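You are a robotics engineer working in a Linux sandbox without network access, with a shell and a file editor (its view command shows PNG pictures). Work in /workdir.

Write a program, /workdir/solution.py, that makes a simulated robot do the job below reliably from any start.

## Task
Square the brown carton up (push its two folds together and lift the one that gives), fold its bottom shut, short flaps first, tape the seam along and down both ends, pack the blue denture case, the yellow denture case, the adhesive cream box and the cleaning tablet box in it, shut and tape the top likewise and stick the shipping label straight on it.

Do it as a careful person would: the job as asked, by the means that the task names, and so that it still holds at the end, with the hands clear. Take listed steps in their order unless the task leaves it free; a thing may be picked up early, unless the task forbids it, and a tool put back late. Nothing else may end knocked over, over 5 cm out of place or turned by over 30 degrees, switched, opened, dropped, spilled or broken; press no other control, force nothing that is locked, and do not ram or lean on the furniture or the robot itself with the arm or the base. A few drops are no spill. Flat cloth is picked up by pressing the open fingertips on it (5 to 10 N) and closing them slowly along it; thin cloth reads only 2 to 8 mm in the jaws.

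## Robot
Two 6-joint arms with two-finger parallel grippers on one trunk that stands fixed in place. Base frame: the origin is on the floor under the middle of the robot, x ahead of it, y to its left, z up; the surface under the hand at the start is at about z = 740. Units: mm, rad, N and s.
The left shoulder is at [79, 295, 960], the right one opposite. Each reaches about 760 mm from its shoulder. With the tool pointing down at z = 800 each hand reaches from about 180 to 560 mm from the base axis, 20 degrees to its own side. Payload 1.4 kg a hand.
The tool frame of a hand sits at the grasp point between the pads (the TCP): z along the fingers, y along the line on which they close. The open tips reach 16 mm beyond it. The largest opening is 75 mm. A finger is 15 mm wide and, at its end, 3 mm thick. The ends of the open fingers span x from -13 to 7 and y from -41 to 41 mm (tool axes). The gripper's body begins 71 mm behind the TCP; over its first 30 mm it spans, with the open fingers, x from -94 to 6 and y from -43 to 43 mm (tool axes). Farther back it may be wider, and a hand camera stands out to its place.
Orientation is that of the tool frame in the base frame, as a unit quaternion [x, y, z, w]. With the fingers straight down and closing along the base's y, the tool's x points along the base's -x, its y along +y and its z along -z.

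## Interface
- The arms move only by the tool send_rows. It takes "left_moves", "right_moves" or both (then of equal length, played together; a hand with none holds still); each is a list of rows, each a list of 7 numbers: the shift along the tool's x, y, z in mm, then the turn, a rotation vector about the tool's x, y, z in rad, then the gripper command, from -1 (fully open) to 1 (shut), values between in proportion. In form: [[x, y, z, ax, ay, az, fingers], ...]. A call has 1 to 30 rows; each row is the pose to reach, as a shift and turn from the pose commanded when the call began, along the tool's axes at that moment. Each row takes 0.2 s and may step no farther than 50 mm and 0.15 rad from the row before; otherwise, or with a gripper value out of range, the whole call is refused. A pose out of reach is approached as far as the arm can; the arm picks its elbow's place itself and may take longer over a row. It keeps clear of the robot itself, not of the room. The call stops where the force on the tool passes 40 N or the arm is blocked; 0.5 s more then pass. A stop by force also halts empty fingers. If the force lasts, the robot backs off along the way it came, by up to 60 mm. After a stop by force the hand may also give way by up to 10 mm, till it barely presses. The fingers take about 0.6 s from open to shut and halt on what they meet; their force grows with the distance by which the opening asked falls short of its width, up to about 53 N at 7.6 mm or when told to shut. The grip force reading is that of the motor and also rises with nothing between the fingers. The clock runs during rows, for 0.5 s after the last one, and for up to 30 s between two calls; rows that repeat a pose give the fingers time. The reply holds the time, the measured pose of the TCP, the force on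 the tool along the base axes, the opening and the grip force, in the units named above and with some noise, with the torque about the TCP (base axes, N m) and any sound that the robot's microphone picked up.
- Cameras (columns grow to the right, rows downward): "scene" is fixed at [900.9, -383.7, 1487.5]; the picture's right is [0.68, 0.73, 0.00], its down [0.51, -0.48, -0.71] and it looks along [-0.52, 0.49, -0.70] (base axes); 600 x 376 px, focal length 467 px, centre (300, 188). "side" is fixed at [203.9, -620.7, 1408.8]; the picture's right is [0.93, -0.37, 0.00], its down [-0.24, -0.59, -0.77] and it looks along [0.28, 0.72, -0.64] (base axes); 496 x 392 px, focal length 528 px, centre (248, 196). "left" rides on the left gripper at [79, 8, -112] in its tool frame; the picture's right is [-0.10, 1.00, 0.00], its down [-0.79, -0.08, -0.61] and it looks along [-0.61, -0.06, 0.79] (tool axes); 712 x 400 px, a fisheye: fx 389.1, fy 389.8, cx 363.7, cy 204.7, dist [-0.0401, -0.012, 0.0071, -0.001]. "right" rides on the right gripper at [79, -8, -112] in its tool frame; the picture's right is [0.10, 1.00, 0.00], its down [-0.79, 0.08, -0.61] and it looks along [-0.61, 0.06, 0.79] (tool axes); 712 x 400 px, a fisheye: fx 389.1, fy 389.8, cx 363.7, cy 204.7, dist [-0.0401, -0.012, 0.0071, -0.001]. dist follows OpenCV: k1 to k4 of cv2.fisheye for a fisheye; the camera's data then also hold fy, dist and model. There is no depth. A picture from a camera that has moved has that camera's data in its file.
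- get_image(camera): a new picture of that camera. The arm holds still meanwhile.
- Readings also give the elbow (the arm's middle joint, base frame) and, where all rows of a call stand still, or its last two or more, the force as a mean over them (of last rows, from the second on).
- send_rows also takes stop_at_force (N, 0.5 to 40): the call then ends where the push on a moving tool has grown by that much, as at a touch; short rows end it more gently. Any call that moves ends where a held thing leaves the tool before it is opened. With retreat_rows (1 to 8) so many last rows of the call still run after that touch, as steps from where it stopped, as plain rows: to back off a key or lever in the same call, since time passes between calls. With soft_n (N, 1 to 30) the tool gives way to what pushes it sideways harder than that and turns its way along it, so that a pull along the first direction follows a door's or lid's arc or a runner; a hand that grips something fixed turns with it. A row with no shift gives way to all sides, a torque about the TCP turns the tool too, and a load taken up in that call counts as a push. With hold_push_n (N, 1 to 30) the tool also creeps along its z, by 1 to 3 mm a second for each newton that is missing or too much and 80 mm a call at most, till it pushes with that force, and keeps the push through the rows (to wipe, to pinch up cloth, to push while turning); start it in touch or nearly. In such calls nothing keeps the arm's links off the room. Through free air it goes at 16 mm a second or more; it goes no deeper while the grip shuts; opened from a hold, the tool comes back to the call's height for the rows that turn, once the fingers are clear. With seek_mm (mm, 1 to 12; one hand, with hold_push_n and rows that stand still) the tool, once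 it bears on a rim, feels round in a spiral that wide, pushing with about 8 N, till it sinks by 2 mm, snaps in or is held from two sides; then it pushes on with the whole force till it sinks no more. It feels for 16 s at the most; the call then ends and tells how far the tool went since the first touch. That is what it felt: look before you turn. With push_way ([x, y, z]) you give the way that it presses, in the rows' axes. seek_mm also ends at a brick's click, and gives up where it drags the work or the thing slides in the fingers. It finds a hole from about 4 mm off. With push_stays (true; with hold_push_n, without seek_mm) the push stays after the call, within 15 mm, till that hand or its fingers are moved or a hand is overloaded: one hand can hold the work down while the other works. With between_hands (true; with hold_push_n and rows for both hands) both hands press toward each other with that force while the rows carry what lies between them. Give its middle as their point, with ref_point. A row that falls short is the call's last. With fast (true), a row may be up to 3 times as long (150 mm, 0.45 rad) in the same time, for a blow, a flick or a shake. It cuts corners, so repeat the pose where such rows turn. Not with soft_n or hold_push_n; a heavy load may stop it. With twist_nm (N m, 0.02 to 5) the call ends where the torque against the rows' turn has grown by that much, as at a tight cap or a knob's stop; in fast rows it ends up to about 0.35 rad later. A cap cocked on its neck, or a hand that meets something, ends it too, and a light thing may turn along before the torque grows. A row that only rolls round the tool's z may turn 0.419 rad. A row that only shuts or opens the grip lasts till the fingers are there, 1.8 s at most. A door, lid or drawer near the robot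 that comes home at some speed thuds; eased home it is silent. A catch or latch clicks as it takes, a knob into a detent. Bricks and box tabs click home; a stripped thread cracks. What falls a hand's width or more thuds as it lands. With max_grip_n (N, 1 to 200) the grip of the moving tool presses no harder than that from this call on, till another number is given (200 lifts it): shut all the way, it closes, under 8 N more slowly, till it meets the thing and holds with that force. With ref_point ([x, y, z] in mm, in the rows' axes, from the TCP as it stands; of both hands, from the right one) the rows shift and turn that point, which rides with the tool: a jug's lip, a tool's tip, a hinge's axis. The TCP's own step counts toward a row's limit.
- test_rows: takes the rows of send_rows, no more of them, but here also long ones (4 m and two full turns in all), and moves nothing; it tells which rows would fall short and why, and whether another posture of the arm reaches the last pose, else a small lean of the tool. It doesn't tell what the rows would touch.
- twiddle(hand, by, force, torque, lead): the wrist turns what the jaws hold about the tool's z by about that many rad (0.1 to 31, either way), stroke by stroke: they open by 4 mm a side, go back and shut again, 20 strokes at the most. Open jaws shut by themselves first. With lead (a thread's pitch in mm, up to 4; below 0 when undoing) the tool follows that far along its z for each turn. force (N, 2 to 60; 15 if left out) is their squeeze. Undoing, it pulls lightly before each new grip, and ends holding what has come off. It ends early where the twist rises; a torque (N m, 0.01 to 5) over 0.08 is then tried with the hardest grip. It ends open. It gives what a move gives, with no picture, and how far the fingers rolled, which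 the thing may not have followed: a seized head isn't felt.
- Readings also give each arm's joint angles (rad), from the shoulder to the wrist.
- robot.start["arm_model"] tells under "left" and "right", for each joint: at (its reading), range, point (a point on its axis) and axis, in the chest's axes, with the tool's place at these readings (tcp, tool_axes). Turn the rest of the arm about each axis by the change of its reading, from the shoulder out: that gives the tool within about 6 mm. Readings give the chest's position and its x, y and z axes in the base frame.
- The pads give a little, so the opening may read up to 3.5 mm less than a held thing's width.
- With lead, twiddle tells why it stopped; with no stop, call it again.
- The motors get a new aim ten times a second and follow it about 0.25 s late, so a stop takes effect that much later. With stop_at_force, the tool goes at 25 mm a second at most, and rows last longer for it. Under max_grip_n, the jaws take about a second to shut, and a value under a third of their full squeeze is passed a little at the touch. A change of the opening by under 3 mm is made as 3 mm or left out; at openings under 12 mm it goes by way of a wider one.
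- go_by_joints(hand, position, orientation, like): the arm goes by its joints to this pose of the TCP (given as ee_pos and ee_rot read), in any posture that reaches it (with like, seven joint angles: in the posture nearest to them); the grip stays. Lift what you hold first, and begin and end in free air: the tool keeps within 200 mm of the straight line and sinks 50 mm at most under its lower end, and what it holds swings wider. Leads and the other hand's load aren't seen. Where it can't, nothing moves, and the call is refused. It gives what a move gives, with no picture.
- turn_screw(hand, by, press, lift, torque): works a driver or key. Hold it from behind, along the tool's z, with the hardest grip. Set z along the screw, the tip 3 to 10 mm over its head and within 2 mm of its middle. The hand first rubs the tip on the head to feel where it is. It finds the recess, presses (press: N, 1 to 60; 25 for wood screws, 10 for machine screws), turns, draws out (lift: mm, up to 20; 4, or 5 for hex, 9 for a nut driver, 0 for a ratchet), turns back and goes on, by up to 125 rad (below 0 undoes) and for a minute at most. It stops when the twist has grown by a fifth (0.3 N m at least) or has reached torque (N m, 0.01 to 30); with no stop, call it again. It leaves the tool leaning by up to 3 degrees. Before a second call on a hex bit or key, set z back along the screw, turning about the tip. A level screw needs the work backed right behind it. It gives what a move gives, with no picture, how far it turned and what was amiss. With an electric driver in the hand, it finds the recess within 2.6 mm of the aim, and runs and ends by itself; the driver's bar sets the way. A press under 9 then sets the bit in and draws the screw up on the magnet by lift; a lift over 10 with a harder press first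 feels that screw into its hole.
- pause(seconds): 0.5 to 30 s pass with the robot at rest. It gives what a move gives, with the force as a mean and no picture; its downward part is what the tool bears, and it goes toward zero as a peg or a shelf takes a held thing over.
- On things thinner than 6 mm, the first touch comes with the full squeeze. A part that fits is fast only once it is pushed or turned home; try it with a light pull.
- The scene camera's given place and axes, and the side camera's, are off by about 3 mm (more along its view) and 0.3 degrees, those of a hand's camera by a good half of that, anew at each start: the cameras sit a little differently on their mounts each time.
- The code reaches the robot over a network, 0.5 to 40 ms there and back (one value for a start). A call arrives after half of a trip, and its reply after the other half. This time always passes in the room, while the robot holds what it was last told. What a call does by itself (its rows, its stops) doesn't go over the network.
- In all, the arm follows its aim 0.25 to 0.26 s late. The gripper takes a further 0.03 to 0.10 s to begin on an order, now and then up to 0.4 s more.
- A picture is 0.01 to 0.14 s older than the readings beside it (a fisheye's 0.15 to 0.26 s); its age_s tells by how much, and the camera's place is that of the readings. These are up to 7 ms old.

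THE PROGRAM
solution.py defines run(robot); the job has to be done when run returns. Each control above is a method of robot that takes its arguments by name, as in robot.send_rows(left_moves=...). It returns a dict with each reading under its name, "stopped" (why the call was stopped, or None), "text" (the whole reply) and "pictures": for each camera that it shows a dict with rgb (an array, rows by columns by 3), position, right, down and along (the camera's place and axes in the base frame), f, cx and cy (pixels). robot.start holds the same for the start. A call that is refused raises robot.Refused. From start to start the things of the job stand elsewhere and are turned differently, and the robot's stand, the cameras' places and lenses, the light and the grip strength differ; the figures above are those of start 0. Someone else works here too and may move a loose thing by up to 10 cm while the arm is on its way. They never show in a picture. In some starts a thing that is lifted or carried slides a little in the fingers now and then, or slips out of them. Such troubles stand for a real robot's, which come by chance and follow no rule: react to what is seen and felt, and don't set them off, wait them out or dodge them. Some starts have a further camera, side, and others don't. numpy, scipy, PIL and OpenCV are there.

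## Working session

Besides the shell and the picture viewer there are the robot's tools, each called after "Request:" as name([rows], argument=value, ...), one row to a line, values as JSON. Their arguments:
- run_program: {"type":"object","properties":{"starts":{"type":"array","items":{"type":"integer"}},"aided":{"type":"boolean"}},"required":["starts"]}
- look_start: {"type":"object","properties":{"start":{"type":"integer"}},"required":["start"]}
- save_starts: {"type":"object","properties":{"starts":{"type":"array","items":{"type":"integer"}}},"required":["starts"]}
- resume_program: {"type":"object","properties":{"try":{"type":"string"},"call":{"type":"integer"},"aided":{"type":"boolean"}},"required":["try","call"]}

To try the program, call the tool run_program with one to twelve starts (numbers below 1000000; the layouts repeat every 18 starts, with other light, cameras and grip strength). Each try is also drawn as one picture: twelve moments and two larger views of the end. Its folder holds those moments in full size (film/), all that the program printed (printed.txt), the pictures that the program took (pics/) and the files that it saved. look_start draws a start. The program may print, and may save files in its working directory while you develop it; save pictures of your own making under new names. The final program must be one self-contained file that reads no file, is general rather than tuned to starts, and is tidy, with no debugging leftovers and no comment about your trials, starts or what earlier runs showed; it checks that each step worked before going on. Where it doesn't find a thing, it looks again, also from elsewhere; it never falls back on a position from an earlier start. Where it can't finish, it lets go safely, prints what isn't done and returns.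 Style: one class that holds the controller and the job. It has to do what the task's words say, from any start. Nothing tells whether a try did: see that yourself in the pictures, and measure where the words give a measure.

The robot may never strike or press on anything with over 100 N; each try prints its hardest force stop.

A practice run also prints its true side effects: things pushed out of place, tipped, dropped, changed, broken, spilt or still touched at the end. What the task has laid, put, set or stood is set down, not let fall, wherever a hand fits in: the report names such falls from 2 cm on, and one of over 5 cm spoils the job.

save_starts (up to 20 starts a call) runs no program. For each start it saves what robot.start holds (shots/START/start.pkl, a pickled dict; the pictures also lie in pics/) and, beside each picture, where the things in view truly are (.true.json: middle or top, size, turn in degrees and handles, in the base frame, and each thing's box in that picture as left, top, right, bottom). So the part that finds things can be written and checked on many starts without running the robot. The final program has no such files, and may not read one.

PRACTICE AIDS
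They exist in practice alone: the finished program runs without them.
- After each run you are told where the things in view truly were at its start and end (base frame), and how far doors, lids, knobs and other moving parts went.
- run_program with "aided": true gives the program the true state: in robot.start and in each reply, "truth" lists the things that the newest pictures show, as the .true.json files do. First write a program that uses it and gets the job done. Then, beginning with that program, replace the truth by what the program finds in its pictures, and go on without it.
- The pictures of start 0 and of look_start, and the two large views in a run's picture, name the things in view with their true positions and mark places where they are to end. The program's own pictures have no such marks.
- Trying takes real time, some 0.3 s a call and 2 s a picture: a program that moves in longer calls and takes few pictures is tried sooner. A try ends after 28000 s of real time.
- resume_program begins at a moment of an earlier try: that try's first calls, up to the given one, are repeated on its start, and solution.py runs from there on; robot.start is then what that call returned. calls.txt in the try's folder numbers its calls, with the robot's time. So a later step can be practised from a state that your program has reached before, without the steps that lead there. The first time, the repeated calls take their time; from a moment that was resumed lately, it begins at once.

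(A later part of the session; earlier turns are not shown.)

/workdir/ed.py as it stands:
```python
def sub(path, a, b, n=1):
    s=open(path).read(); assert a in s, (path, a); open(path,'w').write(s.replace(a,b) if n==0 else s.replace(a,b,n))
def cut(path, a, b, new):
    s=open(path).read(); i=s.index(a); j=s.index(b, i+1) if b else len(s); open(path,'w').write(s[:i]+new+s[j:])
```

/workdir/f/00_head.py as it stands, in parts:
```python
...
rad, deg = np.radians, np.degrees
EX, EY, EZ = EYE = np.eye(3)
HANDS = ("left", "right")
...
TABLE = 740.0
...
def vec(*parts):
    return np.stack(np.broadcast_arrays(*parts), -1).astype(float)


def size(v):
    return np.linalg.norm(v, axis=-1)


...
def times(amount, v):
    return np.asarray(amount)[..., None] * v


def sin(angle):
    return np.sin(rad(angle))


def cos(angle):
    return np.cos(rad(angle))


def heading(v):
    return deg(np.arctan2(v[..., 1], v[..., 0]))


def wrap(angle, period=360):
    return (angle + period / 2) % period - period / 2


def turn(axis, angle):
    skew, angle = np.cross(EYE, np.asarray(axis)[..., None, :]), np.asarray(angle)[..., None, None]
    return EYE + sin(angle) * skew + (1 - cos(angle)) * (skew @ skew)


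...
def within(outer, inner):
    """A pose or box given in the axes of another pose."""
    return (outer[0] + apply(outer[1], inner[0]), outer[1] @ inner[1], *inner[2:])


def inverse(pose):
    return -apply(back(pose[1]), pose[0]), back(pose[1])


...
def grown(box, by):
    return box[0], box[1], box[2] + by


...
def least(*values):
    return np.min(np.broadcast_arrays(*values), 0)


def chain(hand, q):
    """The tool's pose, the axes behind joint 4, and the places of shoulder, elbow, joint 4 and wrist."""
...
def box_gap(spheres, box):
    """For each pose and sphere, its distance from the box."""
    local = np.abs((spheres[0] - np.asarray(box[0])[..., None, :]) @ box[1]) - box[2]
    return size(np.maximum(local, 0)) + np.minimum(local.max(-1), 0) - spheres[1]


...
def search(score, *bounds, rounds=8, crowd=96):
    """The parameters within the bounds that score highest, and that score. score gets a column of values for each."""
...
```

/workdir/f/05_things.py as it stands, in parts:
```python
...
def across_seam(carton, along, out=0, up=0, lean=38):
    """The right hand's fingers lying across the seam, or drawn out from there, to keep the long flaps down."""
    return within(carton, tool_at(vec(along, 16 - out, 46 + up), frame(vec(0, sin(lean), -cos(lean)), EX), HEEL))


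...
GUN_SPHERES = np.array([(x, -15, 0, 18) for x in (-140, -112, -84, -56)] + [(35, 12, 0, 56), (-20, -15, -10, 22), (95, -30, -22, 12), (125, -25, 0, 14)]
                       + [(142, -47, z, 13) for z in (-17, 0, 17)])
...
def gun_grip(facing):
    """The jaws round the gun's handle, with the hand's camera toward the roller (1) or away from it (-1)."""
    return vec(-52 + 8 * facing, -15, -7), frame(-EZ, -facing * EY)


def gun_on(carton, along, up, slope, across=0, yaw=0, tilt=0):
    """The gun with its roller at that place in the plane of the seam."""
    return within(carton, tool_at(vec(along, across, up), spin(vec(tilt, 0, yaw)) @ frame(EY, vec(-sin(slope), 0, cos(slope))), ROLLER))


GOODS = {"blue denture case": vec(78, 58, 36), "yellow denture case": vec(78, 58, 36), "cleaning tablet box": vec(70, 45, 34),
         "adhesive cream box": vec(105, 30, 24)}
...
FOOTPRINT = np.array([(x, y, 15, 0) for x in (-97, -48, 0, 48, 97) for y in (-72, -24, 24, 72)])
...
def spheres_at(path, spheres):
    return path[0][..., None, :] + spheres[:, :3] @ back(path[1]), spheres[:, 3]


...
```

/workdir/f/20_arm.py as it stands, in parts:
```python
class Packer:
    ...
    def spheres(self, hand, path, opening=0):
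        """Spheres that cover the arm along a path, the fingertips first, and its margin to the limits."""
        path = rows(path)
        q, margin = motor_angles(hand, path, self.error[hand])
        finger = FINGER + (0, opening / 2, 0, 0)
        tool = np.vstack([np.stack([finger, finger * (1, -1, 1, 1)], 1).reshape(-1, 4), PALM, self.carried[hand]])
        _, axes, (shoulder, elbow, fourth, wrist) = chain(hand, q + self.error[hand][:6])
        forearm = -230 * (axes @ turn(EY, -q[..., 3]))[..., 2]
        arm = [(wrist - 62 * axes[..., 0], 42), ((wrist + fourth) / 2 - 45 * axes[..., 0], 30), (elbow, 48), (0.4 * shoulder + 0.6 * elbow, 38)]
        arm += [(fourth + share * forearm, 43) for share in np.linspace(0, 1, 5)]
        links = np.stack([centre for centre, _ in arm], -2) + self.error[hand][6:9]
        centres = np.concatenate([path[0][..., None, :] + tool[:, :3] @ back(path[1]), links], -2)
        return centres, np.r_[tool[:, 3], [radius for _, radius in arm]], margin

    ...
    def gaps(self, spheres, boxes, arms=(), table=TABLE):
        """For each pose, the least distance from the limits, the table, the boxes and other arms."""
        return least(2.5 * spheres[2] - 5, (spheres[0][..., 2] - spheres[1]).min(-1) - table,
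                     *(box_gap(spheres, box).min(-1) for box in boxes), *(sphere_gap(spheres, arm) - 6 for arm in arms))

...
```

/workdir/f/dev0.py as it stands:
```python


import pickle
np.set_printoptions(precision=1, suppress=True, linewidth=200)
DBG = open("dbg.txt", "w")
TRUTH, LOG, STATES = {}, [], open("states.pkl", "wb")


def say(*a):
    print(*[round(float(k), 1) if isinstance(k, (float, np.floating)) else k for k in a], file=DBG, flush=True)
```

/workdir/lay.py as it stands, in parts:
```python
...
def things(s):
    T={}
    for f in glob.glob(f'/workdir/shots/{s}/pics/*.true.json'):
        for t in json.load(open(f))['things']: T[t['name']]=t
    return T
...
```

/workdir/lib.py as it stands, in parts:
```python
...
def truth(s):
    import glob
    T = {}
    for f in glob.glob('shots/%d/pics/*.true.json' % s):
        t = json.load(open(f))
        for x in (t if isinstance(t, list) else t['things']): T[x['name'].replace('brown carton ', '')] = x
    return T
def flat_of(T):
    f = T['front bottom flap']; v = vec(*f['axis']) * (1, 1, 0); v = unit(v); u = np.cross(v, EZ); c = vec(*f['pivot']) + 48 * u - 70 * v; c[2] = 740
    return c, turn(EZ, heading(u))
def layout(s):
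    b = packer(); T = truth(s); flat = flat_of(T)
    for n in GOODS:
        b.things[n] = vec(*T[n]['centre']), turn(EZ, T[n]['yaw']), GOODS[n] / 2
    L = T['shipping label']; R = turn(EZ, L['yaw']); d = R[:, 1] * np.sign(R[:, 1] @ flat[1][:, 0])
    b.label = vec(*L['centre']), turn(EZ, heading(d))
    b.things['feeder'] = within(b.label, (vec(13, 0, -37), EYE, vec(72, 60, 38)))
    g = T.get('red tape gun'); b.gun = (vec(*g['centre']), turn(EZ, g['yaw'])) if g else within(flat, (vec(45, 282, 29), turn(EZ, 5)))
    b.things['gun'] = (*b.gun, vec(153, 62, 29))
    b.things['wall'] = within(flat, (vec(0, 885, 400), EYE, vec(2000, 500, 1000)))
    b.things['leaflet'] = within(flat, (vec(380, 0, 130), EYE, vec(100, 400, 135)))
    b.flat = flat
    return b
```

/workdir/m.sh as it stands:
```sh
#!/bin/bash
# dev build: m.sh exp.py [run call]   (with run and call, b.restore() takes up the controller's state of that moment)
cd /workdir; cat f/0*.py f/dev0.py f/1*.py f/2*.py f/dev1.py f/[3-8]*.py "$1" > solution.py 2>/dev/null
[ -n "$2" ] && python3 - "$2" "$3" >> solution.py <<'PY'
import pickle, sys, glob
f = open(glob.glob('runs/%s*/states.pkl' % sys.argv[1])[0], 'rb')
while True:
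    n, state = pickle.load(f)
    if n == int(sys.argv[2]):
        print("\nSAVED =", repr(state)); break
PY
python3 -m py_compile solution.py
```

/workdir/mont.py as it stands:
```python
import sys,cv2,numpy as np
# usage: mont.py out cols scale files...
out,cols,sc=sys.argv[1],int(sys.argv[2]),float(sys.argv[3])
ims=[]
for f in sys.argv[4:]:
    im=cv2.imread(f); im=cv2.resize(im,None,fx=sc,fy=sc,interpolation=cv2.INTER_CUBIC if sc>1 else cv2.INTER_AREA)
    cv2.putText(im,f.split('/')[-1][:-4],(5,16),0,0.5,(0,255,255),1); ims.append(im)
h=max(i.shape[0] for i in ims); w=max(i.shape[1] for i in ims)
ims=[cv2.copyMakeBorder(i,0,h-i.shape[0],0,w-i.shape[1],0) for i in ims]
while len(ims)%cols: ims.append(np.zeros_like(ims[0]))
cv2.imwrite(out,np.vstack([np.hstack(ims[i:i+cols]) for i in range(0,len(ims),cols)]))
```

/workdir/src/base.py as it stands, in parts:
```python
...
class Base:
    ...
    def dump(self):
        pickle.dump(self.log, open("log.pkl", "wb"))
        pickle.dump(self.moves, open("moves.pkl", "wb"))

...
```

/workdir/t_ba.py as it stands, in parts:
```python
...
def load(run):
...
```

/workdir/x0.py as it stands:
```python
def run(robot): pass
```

```bash
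cd /workdir
cat > f/10_see.py <<'E'


def view_of(picture):
    return dict(rgb=np.asarray(picture["rgb"]), pose=(vec(*picture["position"]), vec(*(picture[axis] for axis in ("right", "down", "along")))),
                focal=vec(picture["f"], picture.get("fy", picture["f"])), centre=vec(picture["cx"], picture["cy"]), bend=picture.get("dist"))


def to_pixels(view, points):
    local = (points - view["pose"][0]) @ view["pose"][1]
    off = size(local[..., :2]) + 1e-9
    angle = np.minimum(np.arctan2(off, local[..., 2]), 1.5)
    out = np.tan(angle) if view["bend"] is None else angle * np.polyval([*view["bend"][::-1], 1], angle ** 2)
    return view["centre"] + view["focal"] * times(out / off, local[..., :2])


def to_rays(view, pixels):
    flat = (pixels - view["centre"]) / view["focal"]
    out = size(flat) + 1e-9
    angle = np.arctan(out)
    for _ in range(0 if view["bend"] is None else 6):
        angle = out / np.polyval([*view["bend"][::-1], 1], angle ** 2)
    return np.concatenate([times(np.sin(angle) / out, flat), np.cos(angle)[..., None]], -1) @ view["pose"][1].T


def to_level(view, pixels, z):
    rays = to_rays(view, pixels)
    return view["pose"][0] + times((z - view["pose"][0][2]) / np.minimum(rays[..., 2], -1e-3), rays)


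def sample(image, pixels):
    return ndimage.map_coordinates(image, [pixels[..., 1], pixels[..., 0]], order=1)
E
./m.sh x0.py; cat >> lib.py <<'E'
def shot(s):
    import pickle
    return pickle.load(open('shots/%d/start.pkl' % s, 'rb'))
def sheet(ims, cols, path='v/a.png', scale=1):
    h, w = max(i.shape[0] for i in ims), max(i.shape[1] for i in ims); out = np.zeros((h * -(-len(ims) // cols), w * cols, 3), np.uint8)
    for k, i in enumerate(ims): out[k // cols * h:k // cols * h + i.shape[0], k % cols * w:k % cols * w + i.shape[1]] = i
    cv2.imwrite(path, cv2.resize(out[..., ::-1], None, fx=scale, fy=scale, interpolation=cv2.INTER_AREA))
def rect(view, pose, u=(-300, 700), v=(-700, 500), mm=3, z=0):
    U, V = np.meshgrid(np.arange(u[1], u[0], -mm), np.arange(v[1], v[0], -mm), indexing='ij')
    px = to_pixels(view, within(pose, (vec(U, V, z), EYE))[0]).astype(np.float32)
    return cv2.remap(view['rgb'], px[..., 0], px[..., 1], cv2.INTER_LINEAR)
E
python3 - <<'E'
from lib import *
ims = []
for s in 0, 5, 9, 11, 16:
    for c in 'scene', 'side':
        im = rect(view_of(shot(s)['pictures'][c]), flat_of(truth(s)))
        im = (255 * (im / 255) ** 0.7).astype(np.uint8)
        for u in range(-200, 700, 100):
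            for v in range(-600, 500, 100): cv2.circle(im, (round((500 - v) / 3), round((700 - u) / 3)), 1, (255, 0, 0) if u or v else (0, 0, 255), -1)
        ims.append(im)
sheet(ims[:9], 3)
E
```

```text
(no output)
```

View /workdir/v/a.png

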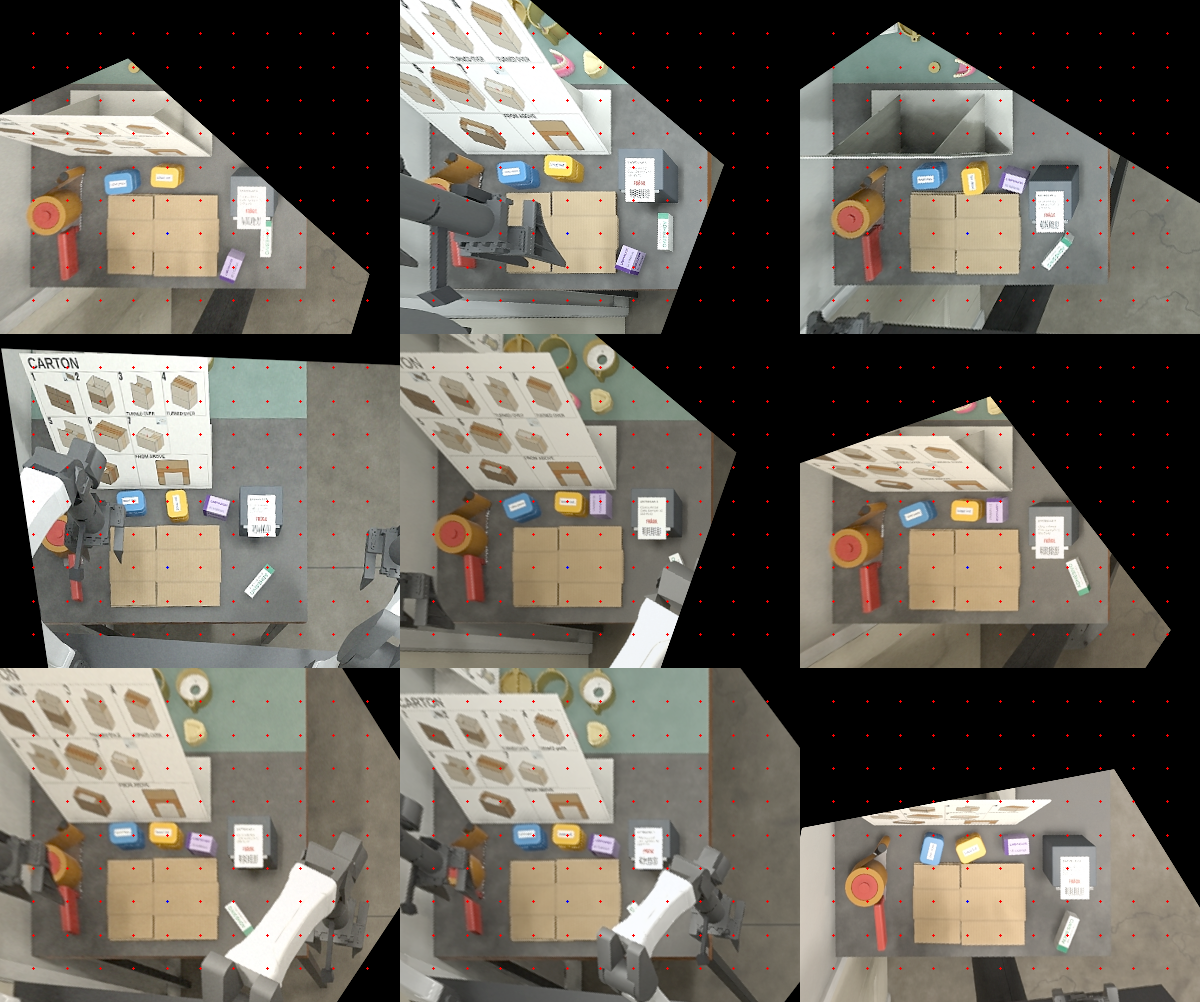

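```bash
cd /workdir && cat > t_bench.py <<'E'
from lib import *
import pickle
t = np.linspace(0, 1, 30)
RIMS = [(vec(-165, -410 + 400 * t, 0), EX), (vec(-165, 400 * t, 0), EX), (vec(-160 + 600 * t, -420, 0), EY), (vec(-160 + 500 * t, 405, 0), EY), (vec(447, -410 + 270 * t, 0), EX)]
def bench_of(views, flat):
    ims = [np.log(cv2.GaussianBlur(v['rgb'].astype(np.float32), (0, 0), 1) + 10) for v in views]
    def at(v, im, P):
        px = to_pixels(v, P).round().astype(int); ok = (px >= 0).all(-1) & (px < im.shape[1::-1]).all(-1)
        px = px * ok[..., None]
        return im[px[..., 1], px[..., 0]], ok
    best = vec(*flat[0][:2], heading(flat[1][:, 0]))
    for d, span in (20, vec(70, 70, 25)), (7, vec(20, 20, 4)):
        def score(x, y, yaw):
            pose, total = (vec(x, y, TABLE), turn(EZ, yaw)), 0
            for v, im in zip(views, ims):
                for P, n in RIMS:
                    (a, oa), (b, ob) = (at(v, im, within(pose, (P + k * d * n, EYE))[0]) for k in (-1, 1))
                    diff = (a - b); diff = np.clip(diff + 4 * (diff - diff.mean(-1, keepdims=True)), -0.3, 0.3) * (oa & ob)[..., None]
                    total = total + size(diff.mean(-2))
            return total
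        best, s = search(score, *zip(best - span, best + span))
    return vec(*best[:2], TABLE), turn(EZ, best[2])
ims = []; B = {}
for s in range(18):
    V = [view_of(shot(s)['pictures'][c]) for c in ('scene', 'side')]; f = flat_of(truth(s))
    B[s] = b = bench_of(V, f)
    T = truth(s); loc = lambda n: ((vec(*T[n]['centre']) - b[0]) @ b[1]).round().astype(int).tolist()[:2] + [round(wrap(T[n].get('yaw', 0) - heading(b[1][:,0])))] if n in T else None
    print(s, b[0][:2].round(), round(heading(b[1][:, 0])), 'flat', ((f[0] - b[0]) @ b[1])[:2].round(), round(heading(f[1][:, 0]) - heading(b[1][:, 0])), 'lever', loc('door lever'), 'gun', loc('red tape gun'), 'label', loc('shipping label'), 'shoulder', ((vec(60, 300, 0) - b[0]) @ b[1])[:2].round())
    im = rect(V[s in (2, 4, 6, 10, 15, 17, 13, 14)], b, (-250, 500), (-500, 480), 3.5); im = (255 * (im / 255) ** 0.7).astype(np.uint8)
    for P, n in RIMS + [(vec(235, -135 + 420 * t, 0), 0)]:
        for u, v, _ in P: cv2.circle(im, (round((480 - v) / 3.5), round((500 - u) / 3.5)), 0, (255, 0, 0), -1)
    cv2.putText(im, str(s), (3, 14), 0, .5, (255, 255, 0)); ims.append(im)
pickle.dump(B, open('bench.pkl', 'wb')); sheet(ims, 5)
E
python3 t_bench.py
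```

```text
0 [466.  94.] -2 flat [-2. -7.] 1 lever None gun None label [114, -286, -89] shoulder [-412.  193.]
1 [461. 102.] -3 flat [-14.   4.] 19 lever None gun None label [190, -300, -101] shoulder [-411.  177.]
2 [404.  72.] -4 flat [-50. -31.] -7 lever None gun None label [151, -269, -122] shoulder [-359.  202.]
3 [382. 160.] 4 flat [-20. -10.] 9 lever None gun [59, 269, 0] label [118, -279, -89] shoulder [-311.  164.]
4 [488.  47.] -4 flat [-10.  13.] -2 lever [-355, 426, 4] gun None label [68, -296, -95] shoulder [-443.  225.]
5 [401. 109.] 4 flat [-7.  2.] 0 lever None gun [37, 284, 5] label [109, -278, -90] shoulder [-327.  214.]
6 [381. 208.] 3 flat [-17. -14.] -6 lever None gun None label [147, -277, -83] shoulder [-317.  106.]
7 [478.  19.] -2 flat [-25.   9.] 16 lever [-347, 439, 2] gun None label [197, -241, -111] shoulder [-429.  265.]
8 [420. 180.] 0 flat [-17. -20.] 3 lever None gun None label [125, -292, -110] shoulder [-361.  117.]
9 [478.  76.] 1 flat [5. 7.] 0 lever [-352, 434, -1] gun None label [121, -272, -90] shoulder [-414.  232.]
10 [445.  82.] 4 flat [-36. -48.] -2 lever None gun [44, 283, 10] label [94, -271, -115] shoulder [-367.  246.]
11 [457. 144.] 5 flat [-3. -1.] 0 lever None gun [40, 281, 6] label [115, -280, -89] shoulder [-381.  193.]
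12 [353. 320.] 40 flat [-21.  20.] -9 lever [-353, 422, -40] gun [37, 285, 5] label [33, -285, -110] shoulder [-236.  175.]
13 [466. 142.] 2 flat [-53. -35.] 6 lever None gun None label [158, -287, -108] shoulder [-401.  170.]
14 [435.  86.] 6 flat [-25.  11.] -2 lever None gun [60, 283, 2] label [134, -306, -90] shoulder [-350.  252.]
15 [345.  80.] 1 flat [-35.  -9.] 6 lever None gun [15, 274, 3] label [147, -293, -113] shoulder [-281.  225.]
16 [415.  59.] -7 flat [-0. 12.] 0 lever None gun None label [117, -268, -90] shoulder [-381.  197.]
17 [444.  -3.] -7 flat [-25. -18.] -7 lever None gun [-1, 267, 7] label [158, -285, -87] shoulder [-416.  257.]
```

View /workdir/v/a.png

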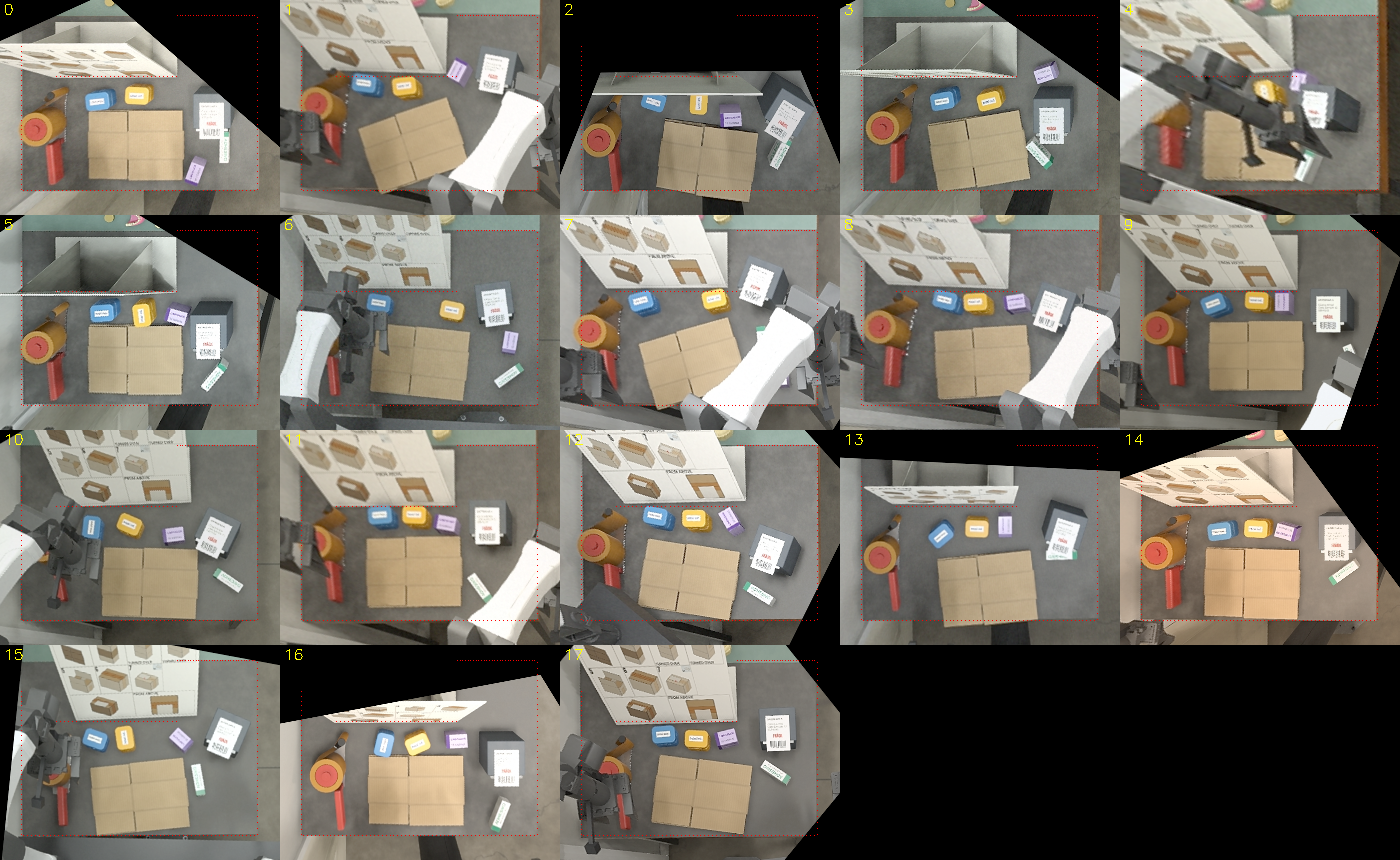

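```bash
cd /workdir && python3 - <<'E'
from lib import *
import pickle
B = pickle.load(open('bench.pkl', 'rb')); ims = []
for s, c in (0, 'scene'), (3, 'scene'), (9, 'side'), (10, 'scene'), (12, 'scene'), (15, 'scene'):
    im = rect(view_of(shot(s)['pictures'][c]), B[s], (-1200, 0), (0, 700), 2.5, -740); im = (255 * (im / 255) ** 0.6).astype(np.uint8)
    for u in range(-1100, 0, 100):
        for v in range(100, 700, 100): cv2.circle(im, (round((700 - v) / 2.5), round((0 - u) / 2.5)), 1, (255, 0, 0) if v != 400 else (0, 0, 255), -1)
    ims.append(im)
sheet(ims[:5], 5)
E
```

```text
(no output)
```

View /workdir/v/a.png

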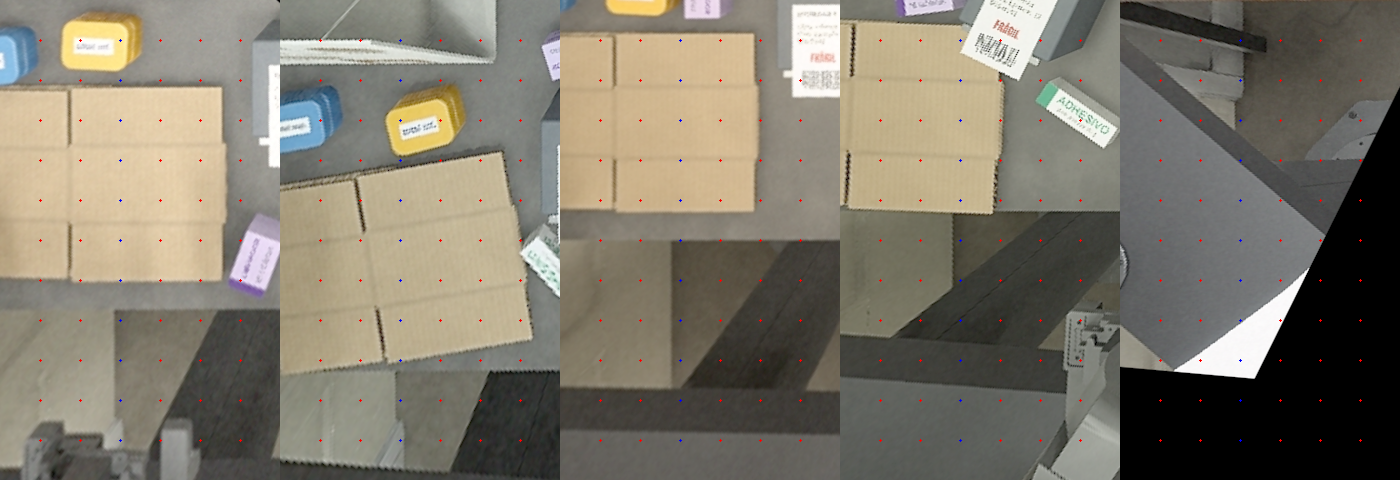

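```bash
cd /workdir
cat >> f/05_things.py <<'E'


# What stands round the work, in the axes of the bench: the room's wall, its door's lever and the leaflet on its easel.
FURNITURE = {"wall": (vec(0, 898, 400), EYE, vec(2000, 500, 1000)), "lever": (vec(-355, 385, 281), EYE, vec(80, 28, 18)),
             "leaflet": within((vec(329, 75, 133), turn(EY, 35)), (vec(100, 0, 0), EYE, vec(108, 216, 168)))}
BENCH_EDGE = -165
E
python3 - <<'E'
from ed import *
sub('lib.py', """    b.things['wall'] = within(flat, (vec(0, 885, 400), EYE, vec(2000, 500, 1000)))
    b.things['leaflet'] = within(flat, (vec(380, 0, 130), EYE, vec(100, 400, 135)))
""", """    import pickle; b.bench = pickle.load(open('bench.pkl', 'rb'))[s]
    if not g: b.gun = within(b.bench, (vec(45, 282, 29), turn(EZ, 5))); b.things['gun'] = (*b.gun, vec(153, 62, 29))
    b.things.update({n: within(b.bench, x) for n, x in FURNITURE.items()})
""")
E
./m.sh x0.py; cat > t_tape2.py <<'E'
from lib import *
SE = np.array([(-125, 70, 82), (-112, 4, 82), (-109, 42, 88), (-110, 68, 88), (-76, 61, 88), (-40, 62, 85), (20, 62, 62), (86, 62, 42), (116, 62, 36), (109, 30, 36), (109, 4, 36), (112, 4, 58)], float)
for s in range(18):
    b = layout(s); del b.things['gun']; out = [s, b.bench[0][:2].round()]
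    for z in 859, 790:
        if z == 790:
            for n in GOODS: del b.things[n]
        room, grip = b.room(), gun_grip(1)
        def placed(u, v, yaw): return within(b.bench, (vec(u, v, z - TABLE), EYE))[0], turn(EZ, yaw)
        def parts(*w):
            place = placed(*w); gun, foot = gun_on(place, *SE.T), spheres_at(place, FOOTPRINT + (0, 0, TABLE - z, 0))
            holder = b.spheres("right", across_seam(place, vec(30, 30, -15), vec(-30, 92, 14), vec(60, 50, 0), vec(58, 38, 38)), 14)
            L = b.spheres("left", within(gun, grip)); G = spheres_at(gun, GUN_SPHERES)
            return dict(lim=2.5 * L[2].min(-1) - 5, left=b.gaps(L, room).min(-1), hold=b.gaps(holder, room).min(-1), gun=least(*(box_gap(G, x).min((-1, -2)) for x in room)) + 8,
                        edge=((foot[0] - b.bench[0]) @ b.bench[1][:, 0]).min((-1, -2)) + 165 + 20, foot=least(*(box_gap(foot, x).min((-1, -2)) for x in b.things.values())) - 5)
        w, best = search(lambda *w: least(*parts(*w).values()), (-100, 130), (-300, 150), (-20, 70))
        out += ['\n   ', w.round(), placed(*w)[0][:2].round(), {k: int(v[0]) for k, v in parts(*w[:, None, None]).items()}]
    print(*out)
E
python3 t_tape2.py | tr -d "'"
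```

```text
0 [466.  94.] 
    [-51. -62.  18.] [413.  33.] {lim: 23, left: 23, hold: 18, gun: 89, edge: 18, foot: 18} 
    [-36. -73.  20.] [428.  21.] {lim: 32, left: 32, hold: 32, gun: 54, edge: 32, foot: 101}
1 [461. 102.] 
    [-47. -90.  17.] [410.  15.] {lim: 22, left: 22, hold: 21, gun: 87, edge: 22, foot: 89} 
    [-32. -83.  20.] [425.  21.] {lim: 35, left: 35, hold: 35, gun: 51, edge: 35, foot: 126}
2 [404.  72.] 
    [ -42. -131.   13.] [352. -56.] {lim: 53, left: 53, hold: 31, gun: 34, edge: 29, foot: 28} 
    [ 16. -75.  19.] [415.  -3.] {lim: 42, left: 42, hold: 42, gun: 42, edge: 83, foot: 73}
3 [382. 160.] 
    [-44. -95.  27.] [346.  62.] {lim: 40, left: 40, hold: 23, gun: 37, edge: 24, foot: 23} 
    [  9. -98.  25.] [400.  63.] {lim: 27, left: 27, hold: 28, gun: 34, edge: 78, foot: 53}
4 [488.  47.] 
    [-60.  -7.  18.] [427.  44.] {lim: 7, left: 7, hold: 7, gun: 97, edge: 8, foot: 45} 
    [-47. -32.  20.] [439.  18.] {lim: 20, left: 20, hold: 21, gun: 64, edge: 20, foot: 131}
5 [401. 109.] 
    [ -41. -116.   19.] [368.  -9.] {lim: 54, left: 54, hold: 31, gun: 51, edge: 31, foot: 32} 
    [  1. -80.  22.] [408.  29.] {lim: 41, left: 41, hold: 37, gun: 39, edge: 71, foot: 68}
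6 [381. 208.] 
    [ -43. -144.   27.] [344.  62.] {lim: 40, left: 40, hold: 23, gun: 36, edge: 23, foot: 23} 
    [  16. -142.   24.] [404.  67.] {lim: 27, left: 27, hold: 27, gun: 37, edge: 84, foot: 27}
7 [478.  19.] 
    [-57.  16.  18.] [422.  37.] {lim: 12, left: 12, hold: 12, gun: 94, edge: 12, foot: 86} 
    [-43.  -1.  20.] [435.  19.] {lim: 24, left: 24, hold: 25, gun: 61, edge: 24, foot: 148}
8 [420. 180.] 
    [ -41. -155.   21.] [378.  26.] {lim: 48, left: 48, hold: 25, gun: 62, edge: 27, foot: 26} 
    [ -15. -142.   23.] [404.  39.] {lim: 36, left: 36, hold: 36, gun: 36, edge: 52, foot: 36}
9 [478.  76.] 
    [-58. -34.  17.] [421.  41.] {lim: 13, left: 13, hold: 14, gun: 93, edge: 13, foot: 91} 
    [-44. -60.  20.] [436.  15.] {lim: 24, left: 24, hold: 24, gun: 61, edge: 26, foot: 101}
10 [445.  82.] 
    [-49. -77.  16.] [401.   1.] {lim: 28, left: 28, hold: 25, gun: 81, edge: 25, foot: 31} 
    [-33. -79.  19.] [418.   1.] {lim: 40, left: 40, hold: 39, gun: 45, edge: 39, foot: 59}
11 [457. 144.] 
    [ -56. -101.   18.] [411.  38.] {lim: 29, left: 29, hold: 17, gun: 88, edge: 18, foot: 17} 
    [ -40. -109.   20.] [428.  32.] {lim: 34, left: 34, hold: 32, gun: 54, edge: 32, foot: 57}
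12 [353. 320.] 
    [ -83. -153.   23.] [389. 149.] {lim: 18, left: 18, hold: -12, gun: 43, edge: -12, foot: -9} 
    [ -82. -123.   29.] [370. 174.] {lim: -6, left: -6, hold: -6, gun: 15, edge: -6, foot: -6}
13 [466. 142.] 
    [ -54. -113.   17.] [415.  28.] {lim: 18, left: 18, hold: 18, gun: 90, edge: 18, foot: 75} 
    [ -40. -107.   20.] [429.  34.] {lim: 30, left: 30, hold: 30, gun: 55, edge: 30, foot: 74}
14 [435.  86.] 
    [-48. -92.  16.] [397. -10.] {lim: 28, left: 28, hold: 28, gun: 77, edge: 29, foot: 61} 
    [-31. -87.  19.] [413.  -4.] {lim: 44, left: 44, hold: 42, gun: 41, edge: 43, foot: 102}
15 [345.  80.] 
    [ -2. -76.  22.] [345.   4.] {lim: 55, left: 32, hold: 32, gun: 32, edge: 66, foot: 32} 
    [ 50. -70.  25.] [396.  11.] {lim: 45, left: 31, hold: 31, gun: 31, edge: 117, foot: 55}
16 [415.  59.] 
    [ -31. -105.   15.] [372. -41.] {lim: 44, left: 44, hold: 34, gun: 52, edge: 37, foot: 34} 
    [  7. -62.  19.] [415.  -3.] {lim: 41, left: 41, hold: 42, gun: 42, edge: 73, foot: 78}
17 [444.  -3.] 
    [-42.  -3.  16.] [402.  -2.] {lim: 25, left: 25, hold: 25, gun: 82, edge: 25, foot: 45} 
    [-27.  -7.  19.] [417.  -7.] {lim: 39, left: 39, hold: 39, gun: 44, edge: 39, foot: 129}
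```

```bash
cd /workdir && cat >> f/10_see.py <<'E'


def entry(eye, rays, box):
    """How far along each ray the box begins, and at which of its axes' faces."""
    start, run = ((eye - box[0])[..., None, :] @ box[1]).astype(np.float32), rays @ np.float32(box[1]) + np.float32(1e-9)
    near, far = (np.moveaxis((k * np.copysign(np.float32(box[2]), run) - start) / run, -1, 0) for k in (-1, 1))
    first, last = np.maximum(np.maximum(*near[:2]), near[2]), np.minimum(np.minimum(*far[:2]), far[2])
    return np.where((first < last) & (first > 0), first, np.inf), (first == near[1]) + 2 * (first == near[2])
E
./m.sh x0.py; cat > t_col.py <<'E'
from lib import *
np.set_printoptions(precision=2)
D = {}; cast = []
for s in range(18):
    b = layout(s); st = shot(s)
    boxes = dict(b.things); boxes['carton'] = within(b.flat, (vec(0, 0, 6), EYE, vec(112, 160, 6))); boxes['label'] = (*b.label, vec(55, 36, 1.5))
    boxes['feeder'] = within(b.label, (vec(26, 0, -38), EYE, vec(57, 58, 36))); del boxes['gun'], boxes['wall']
    if 'red tape gun' in truth(s): boxes['handle'] = within(b.gun, (vec(-90, -15, -11), EYE, vec(60, 9, 16))); boxes['roll'] = within(b.gun, (vec(35, 12, 0), EYE, vec(42, 42, 24)))
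    for n in GOODS: boxes[n] = grown(boxes[n], vec(-6, -5, 0))
    boxes['table'] = within(b.bench, (vec(30, 0, -5), EYE, vec(190, 400, 5)))
    for c, p in st['pictures'].items():
        v = view_of(p); h, w = v['rgb'].shape[:2]; px = vec(*np.meshgrid(np.arange(0, w, 2), np.arange(0, h, 2))).reshape(-1, 2); rays = np.float32(to_rays(v, px))
        d = np.array([entry(v['pose'][0], rays, x)[0] for x in boxes.values()]); who = np.where(np.isfinite(d.min(0)), d.argmin(0), -1)
        for hand in HANDS:
            sp = b.spheres(hand, (vec(*st[hand + '_ee_pos']), Rotation.from_quat(st[hand + '_ee_rot']).as_matrix()), 75); o = sp[0][0] - v['pose'][0]
            near = rays @ o.T; who[((size(o) ** 2 - near ** 2 < (sp[1] + 12) ** 2) & (near > sp[1] + 30)).any(1)] = -1
        rgb = cv2.GaussianBlur(v['rgb'].astype(np.float32), (0, 0), 0.8)[::2, ::2].reshape(-1, 3)
        t = rgb[who == len(boxes) - 1]
        if len(t) < 200: continue
        grey = np.median(t / t.mean(1, keepdims=True), 0); lum = np.median(t.mean(1)); cast.append((s, c, *grey, lum))
        hsv = cv2.cvtColor((rgb / grey)[None].astype(np.float32), cv2.COLOR_RGB2HSV)[0]; hsv[:, 0] = (hsv[:, 0] + 40) % 360 - 40; hsv[:, 2] /= lum
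        for k, n in enumerate(boxes):
            if (who == k).sum() > 25: D.setdefault((n, c in HANDS), []).append(np.percentile(hsv[who == k], [25, 50, 75], axis=0))
for n, d in sorted(D.items()):
    d = np.array(d); print(n, len(d), *[np.r_[np.percentile(d[:, 0, k], 8), np.percentile(d[:, 1, k], [5, 50, 95]), np.percentile(d[:, 2, k], 92)].round(2 if k else 0) for k in range(3)])
c = np.array([x[2:] for x in cast]); print(np.percentile(c, [0, 10, 50, 90, 100], axis=0))
E
python3 t_col.py; python3 mont.py v/a.png 3 0.6 $(for i in 0 2 5 8 10 16; do echo shots/$i/pics/000_left.png; done)  shots/0/pics/000_right.png shots/2/pics/000_right.png shots/16/pics/000_right.png
```

```text
('adhesive cream box', False) 28 [156. 177. 204. 222. 263.] [0.02 0.03 0.08 0.16 0.15] [1.35 1.85 2.54 3.1  3.3 ]
('adhesive cream box', True) 30 [ 38. 113. 192. 217. 251.] [0.01 0.02 0.04 0.1  0.15] [0.96 1.11 1.4  2.78 3.31]
('blue denture case', False) 34 [211. 211. 213. 214. 215.] [0.32 0.46 0.59 0.63 0.66] [1.2  1.63 2.38 2.84 2.93]
('blue denture case', True) 32 [ 37.  44. 213. 214. 215.] [0.02 0.05 0.58 0.64 0.67] [0.77 0.85 1.34 3.02 3.1 ]
('carton', False) 36 [33. 34. 35. 36. 36.] [0.3  0.31 0.33 0.35 0.36] [1.69 1.79 2.07 2.41 2.51]
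('carton', True) 36 [33. 33. 34. 36. 36.] [0.3  0.31 0.33 0.35 0.36] [1.51 1.81 2.05 2.52 2.64]
('cleaning tablet box', False) 33 [248. 251. 256. 269. 270.] [0.14 0.16 0.23 0.27 0.29] [1.28 2.03 2.75 3.44 3.62]
('cleaning tablet box', True) 18 [ 29. 195. 258. 263. 271.] [0.02 0.03 0.21 0.26 0.33] [0.85 0.96 1.68 2.64 3.24]
('feeder', False) 36 [208. 213. 215. 216. 219.] [0.07 0.13 0.16 0.18 0.19] [0.52 0.58 1.34 1.73 1.79]
('feeder', True) 25 [ 57. 176. 212. 216. 229.] [0.01 0.03 0.09 0.13 0.17] [0.32 0.41 0.65 1.29 2.53]
('handle', False) 15 [ 2.  3.  3.  5. 25.] [0.12 0.34 0.65 0.72 0.78] [0.6  0.65 1.3  1.58 1.81]
('handle', True) 8 [ 1.  3.  3. 18. 31.] [0.05 0.26 0.6  0.65 0.67] [0.39 0.6  1.8  2.19 2.31]
('label', False) 36 [164. -18. 226. 278. 283.] [0.04 0.04 0.07 0.15 0.15] [2.31 2.52 3.12 3.92 3.96]
('label', True) 23 [ 21.  44. 220. 257. 265.] [0.03 0.04 0.09 0.15 0.18] [0.44 0.53 2.53 3.95 4.15]
('leaflet', False) 36 [ 24.  32. 107. 204. 242.] [0.01 0.02 0.03 0.06 0.17] [0.94 1.21 1.96 2.44 2.9 ]
('leaflet', True) 35 [ 15.  31. 199. 216. 246.] [0.01 0.01 0.02 0.15 0.42] [1.01 1.35 1.96 2.48 2.77]
('lever', False) 23 [ 44.  46.  51. 186. 110.] [0.03 0.05 0.07 0.1  0.11] [0.69 0.8  1.49 1.96 1.96]
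('roll', False) 12 [ 5. 27. 30. 31. 33.] [0.62 0.68 0.7  0.71 0.78] [1.03 1.26 1.72 1.86 2.11]
('roll', True) 8 [ 2. 24. 30. 32. 35.] [0.23 0.5  0.68 0.72 0.75] [0.77 1.2  1.91 2.27 2.4 ]
('table', False) 36 [ 31. 128. 137. 146. 222.] [0.01 0.01 0.02 0.03 0.18] [0.8  1.01 1.04 1.08 1.33]
('table', True) 36 [ 32. 128. 138. 149. 223.] [0.   0.01 0.02 0.03 0.15] [0.77 1.01 1.02 1.07 1.41]
('yellow denture case', False) 33 [37. 38. 41. 51. 53.] [0.34 0.45 0.68 0.72 0.79] [1.45 2.07 2.78 3.35 3.37]
('yellow denture case', True) 23 [ 32.  34.  39.  44. 223.] [0.02 0.27 0.58 0.75 0.84] [0.93 1.11 1.72 3.38 3.37]
[[  0.94   1.     0.84  56.08]
 [  0.99   1.01   0.9   64.83]
 [  1.04   1.02   0.94  82.46]
 [  1.07   1.03   0.98  96.47]
 [  1.16   1.05   1.03 106.56]]
```

View /workdir/v/a.png

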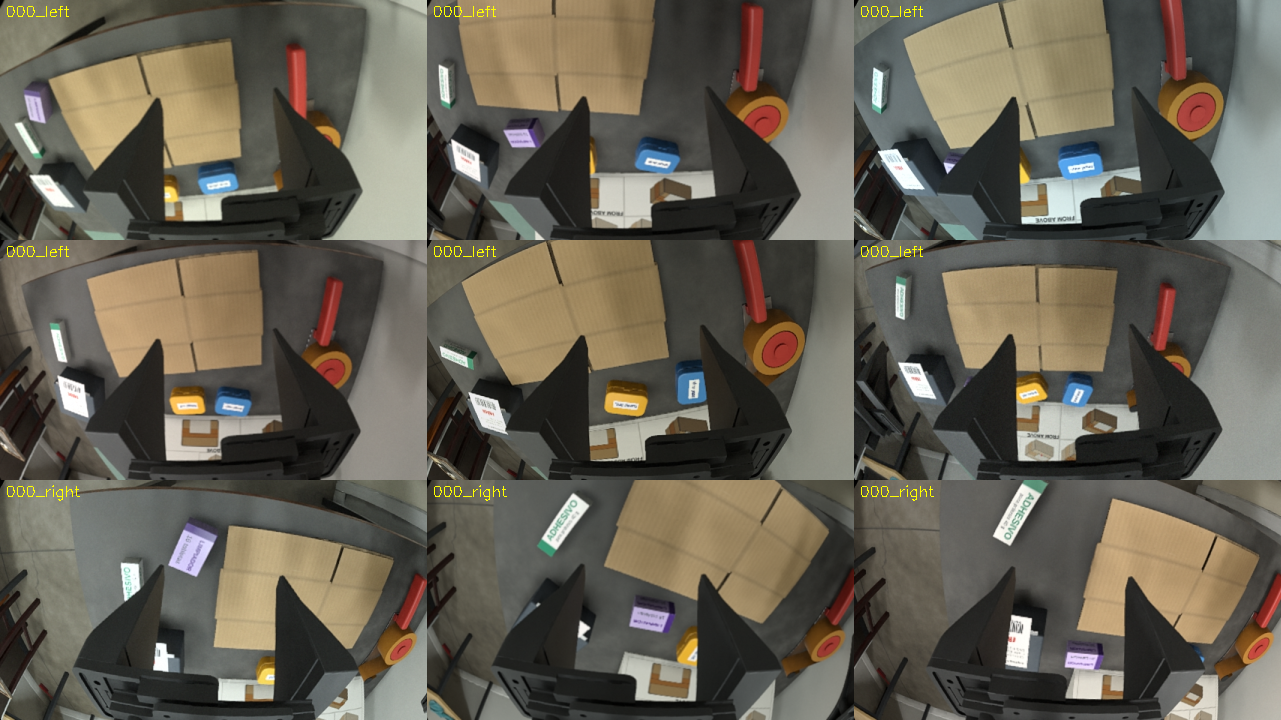

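```bash
cd /workdir && python3 - <<'E'
from lib import *
st = shot(5); print({k: v for k, v in st['pictures']['left'].items() if k != 'rgb'}); print({k: v for k, v in st['pictures']['scene'].items() if k != 'rgb'}); print([k for k in st])
np.set_printoptions(precision=3)
for s in 0, 5, 9:
    st = shot(s)
    for h in HANDS:
        v = view_of(st['pictures'][h]); m = within(inverse(chain(h, deg(np.delete(st[h + '_joint angles'], 2)))[0]), v['pose']); print(m[0], m[1][:, 2], v['focal'], v['centre'])
E
ls runs/034_start5; sed -n 1,12p runs/078_start5/calls.txt; grep -c get_image runs/078_start5/calls.txt; cat runs/078_start5/pics/824_right.json | head -c 900; ls runs/078_start5/pics | grep true | head -3
```

```text
{'position': array([ 253.1,  221.5, 1065.4]), 'right': array([0.1, 1. , 0. ]), 'down': array([ 0.8, -0.1,  0.6]), 'along': array([ 0.6, -0.1, -0.8]), 'f': 389.1, 'cx': 363.7, 'cy': 204.7, 'fy': 389.8, 'dist': array([-0., -0.,  0., -0.]), 'model': 'fisheye', 'age_s': 0.215}
{'position': array([1262.1, -468.3, 1721.8]), 'right': array([0.5, 0.9, 0. ]), 'down': array([ 0.6, -0.3, -0.8]), 'along': array([-0.7,  0.4, -0.6]), 'f': 516.5, 'cx': 300.0, 'cy': 188.0, 'age_s': 0.123}
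['stopped', 'text', 'time', 'left_ee_pos', 'left_ee_rot', 'left_contact_force', 'left_torque', 'left_opening', 'left_grip_force', 'left_joint angles', 'left_elbow', 'right_ee_pos', 'right_ee_rot', 'right_contact_force', 'right_torque', 'right_opening', 'right_grip_force', 'right_joint angles', 'right_elbow', 'chest position', 'chest axes', 'pictures', 'arm_model']
[  79.461    6.888 -111.4  ] [-0.608 -0.059  0.792] [389.1 389.8] [363.7 204.7]
[  78.599   -7.558 -111.339] [-0.609  0.06   0.791] [389.1 389.8] [363.7 204.7]
[  79.346    6.842 -111.319] [-0.61  -0.059  0.79 ] [389.1 389.8] [363.7 204.7]
[  78.954   -7.441 -112.117] [-0.611  0.06   0.789] [389.1 389.8] [363.7 204.7]
[  79.597    6.935 -111.677] [-0.611 -0.062  0.789] [389.1 389.8] [363.7 204.7]
[  78.801   -7.849 -111.933] [-0.61   0.059  0.79 ] [389.1 389.8] [363.7 204.7]
calls.txt
dbg.txt
film.png
log.pkl
moves.pkl
printed.txt
solution.py
1 3.6 s send_rows
2 4.7 s send_rows
3 6.6 s send_rows
4 8.5 s send_rows
5 9.4 s send_rows
6 10.2 s send_rows
7 10.9 s send_rows
8 11.6 s send_rows
9 12.3 s send_rows
10 13.1 s send_rows
11 13.8 s send_rows
12 15.5 s send_rows
94
{"position": [339.2, -269.0, 876.4], "right": [-0.3549, -0.1069, -0.9287], "down": [-0.7499, 0.6258, 0.2145], "along": [0.5583, 0.7726, -0.3023], "f": 389.1, "cx": 363.7, "cy": 204.7, "fy": 389.8, "dist": [-0.0401, -0.012, 0.0071, -0.001], "model": "fisheye", "age_s": 0.194}
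```

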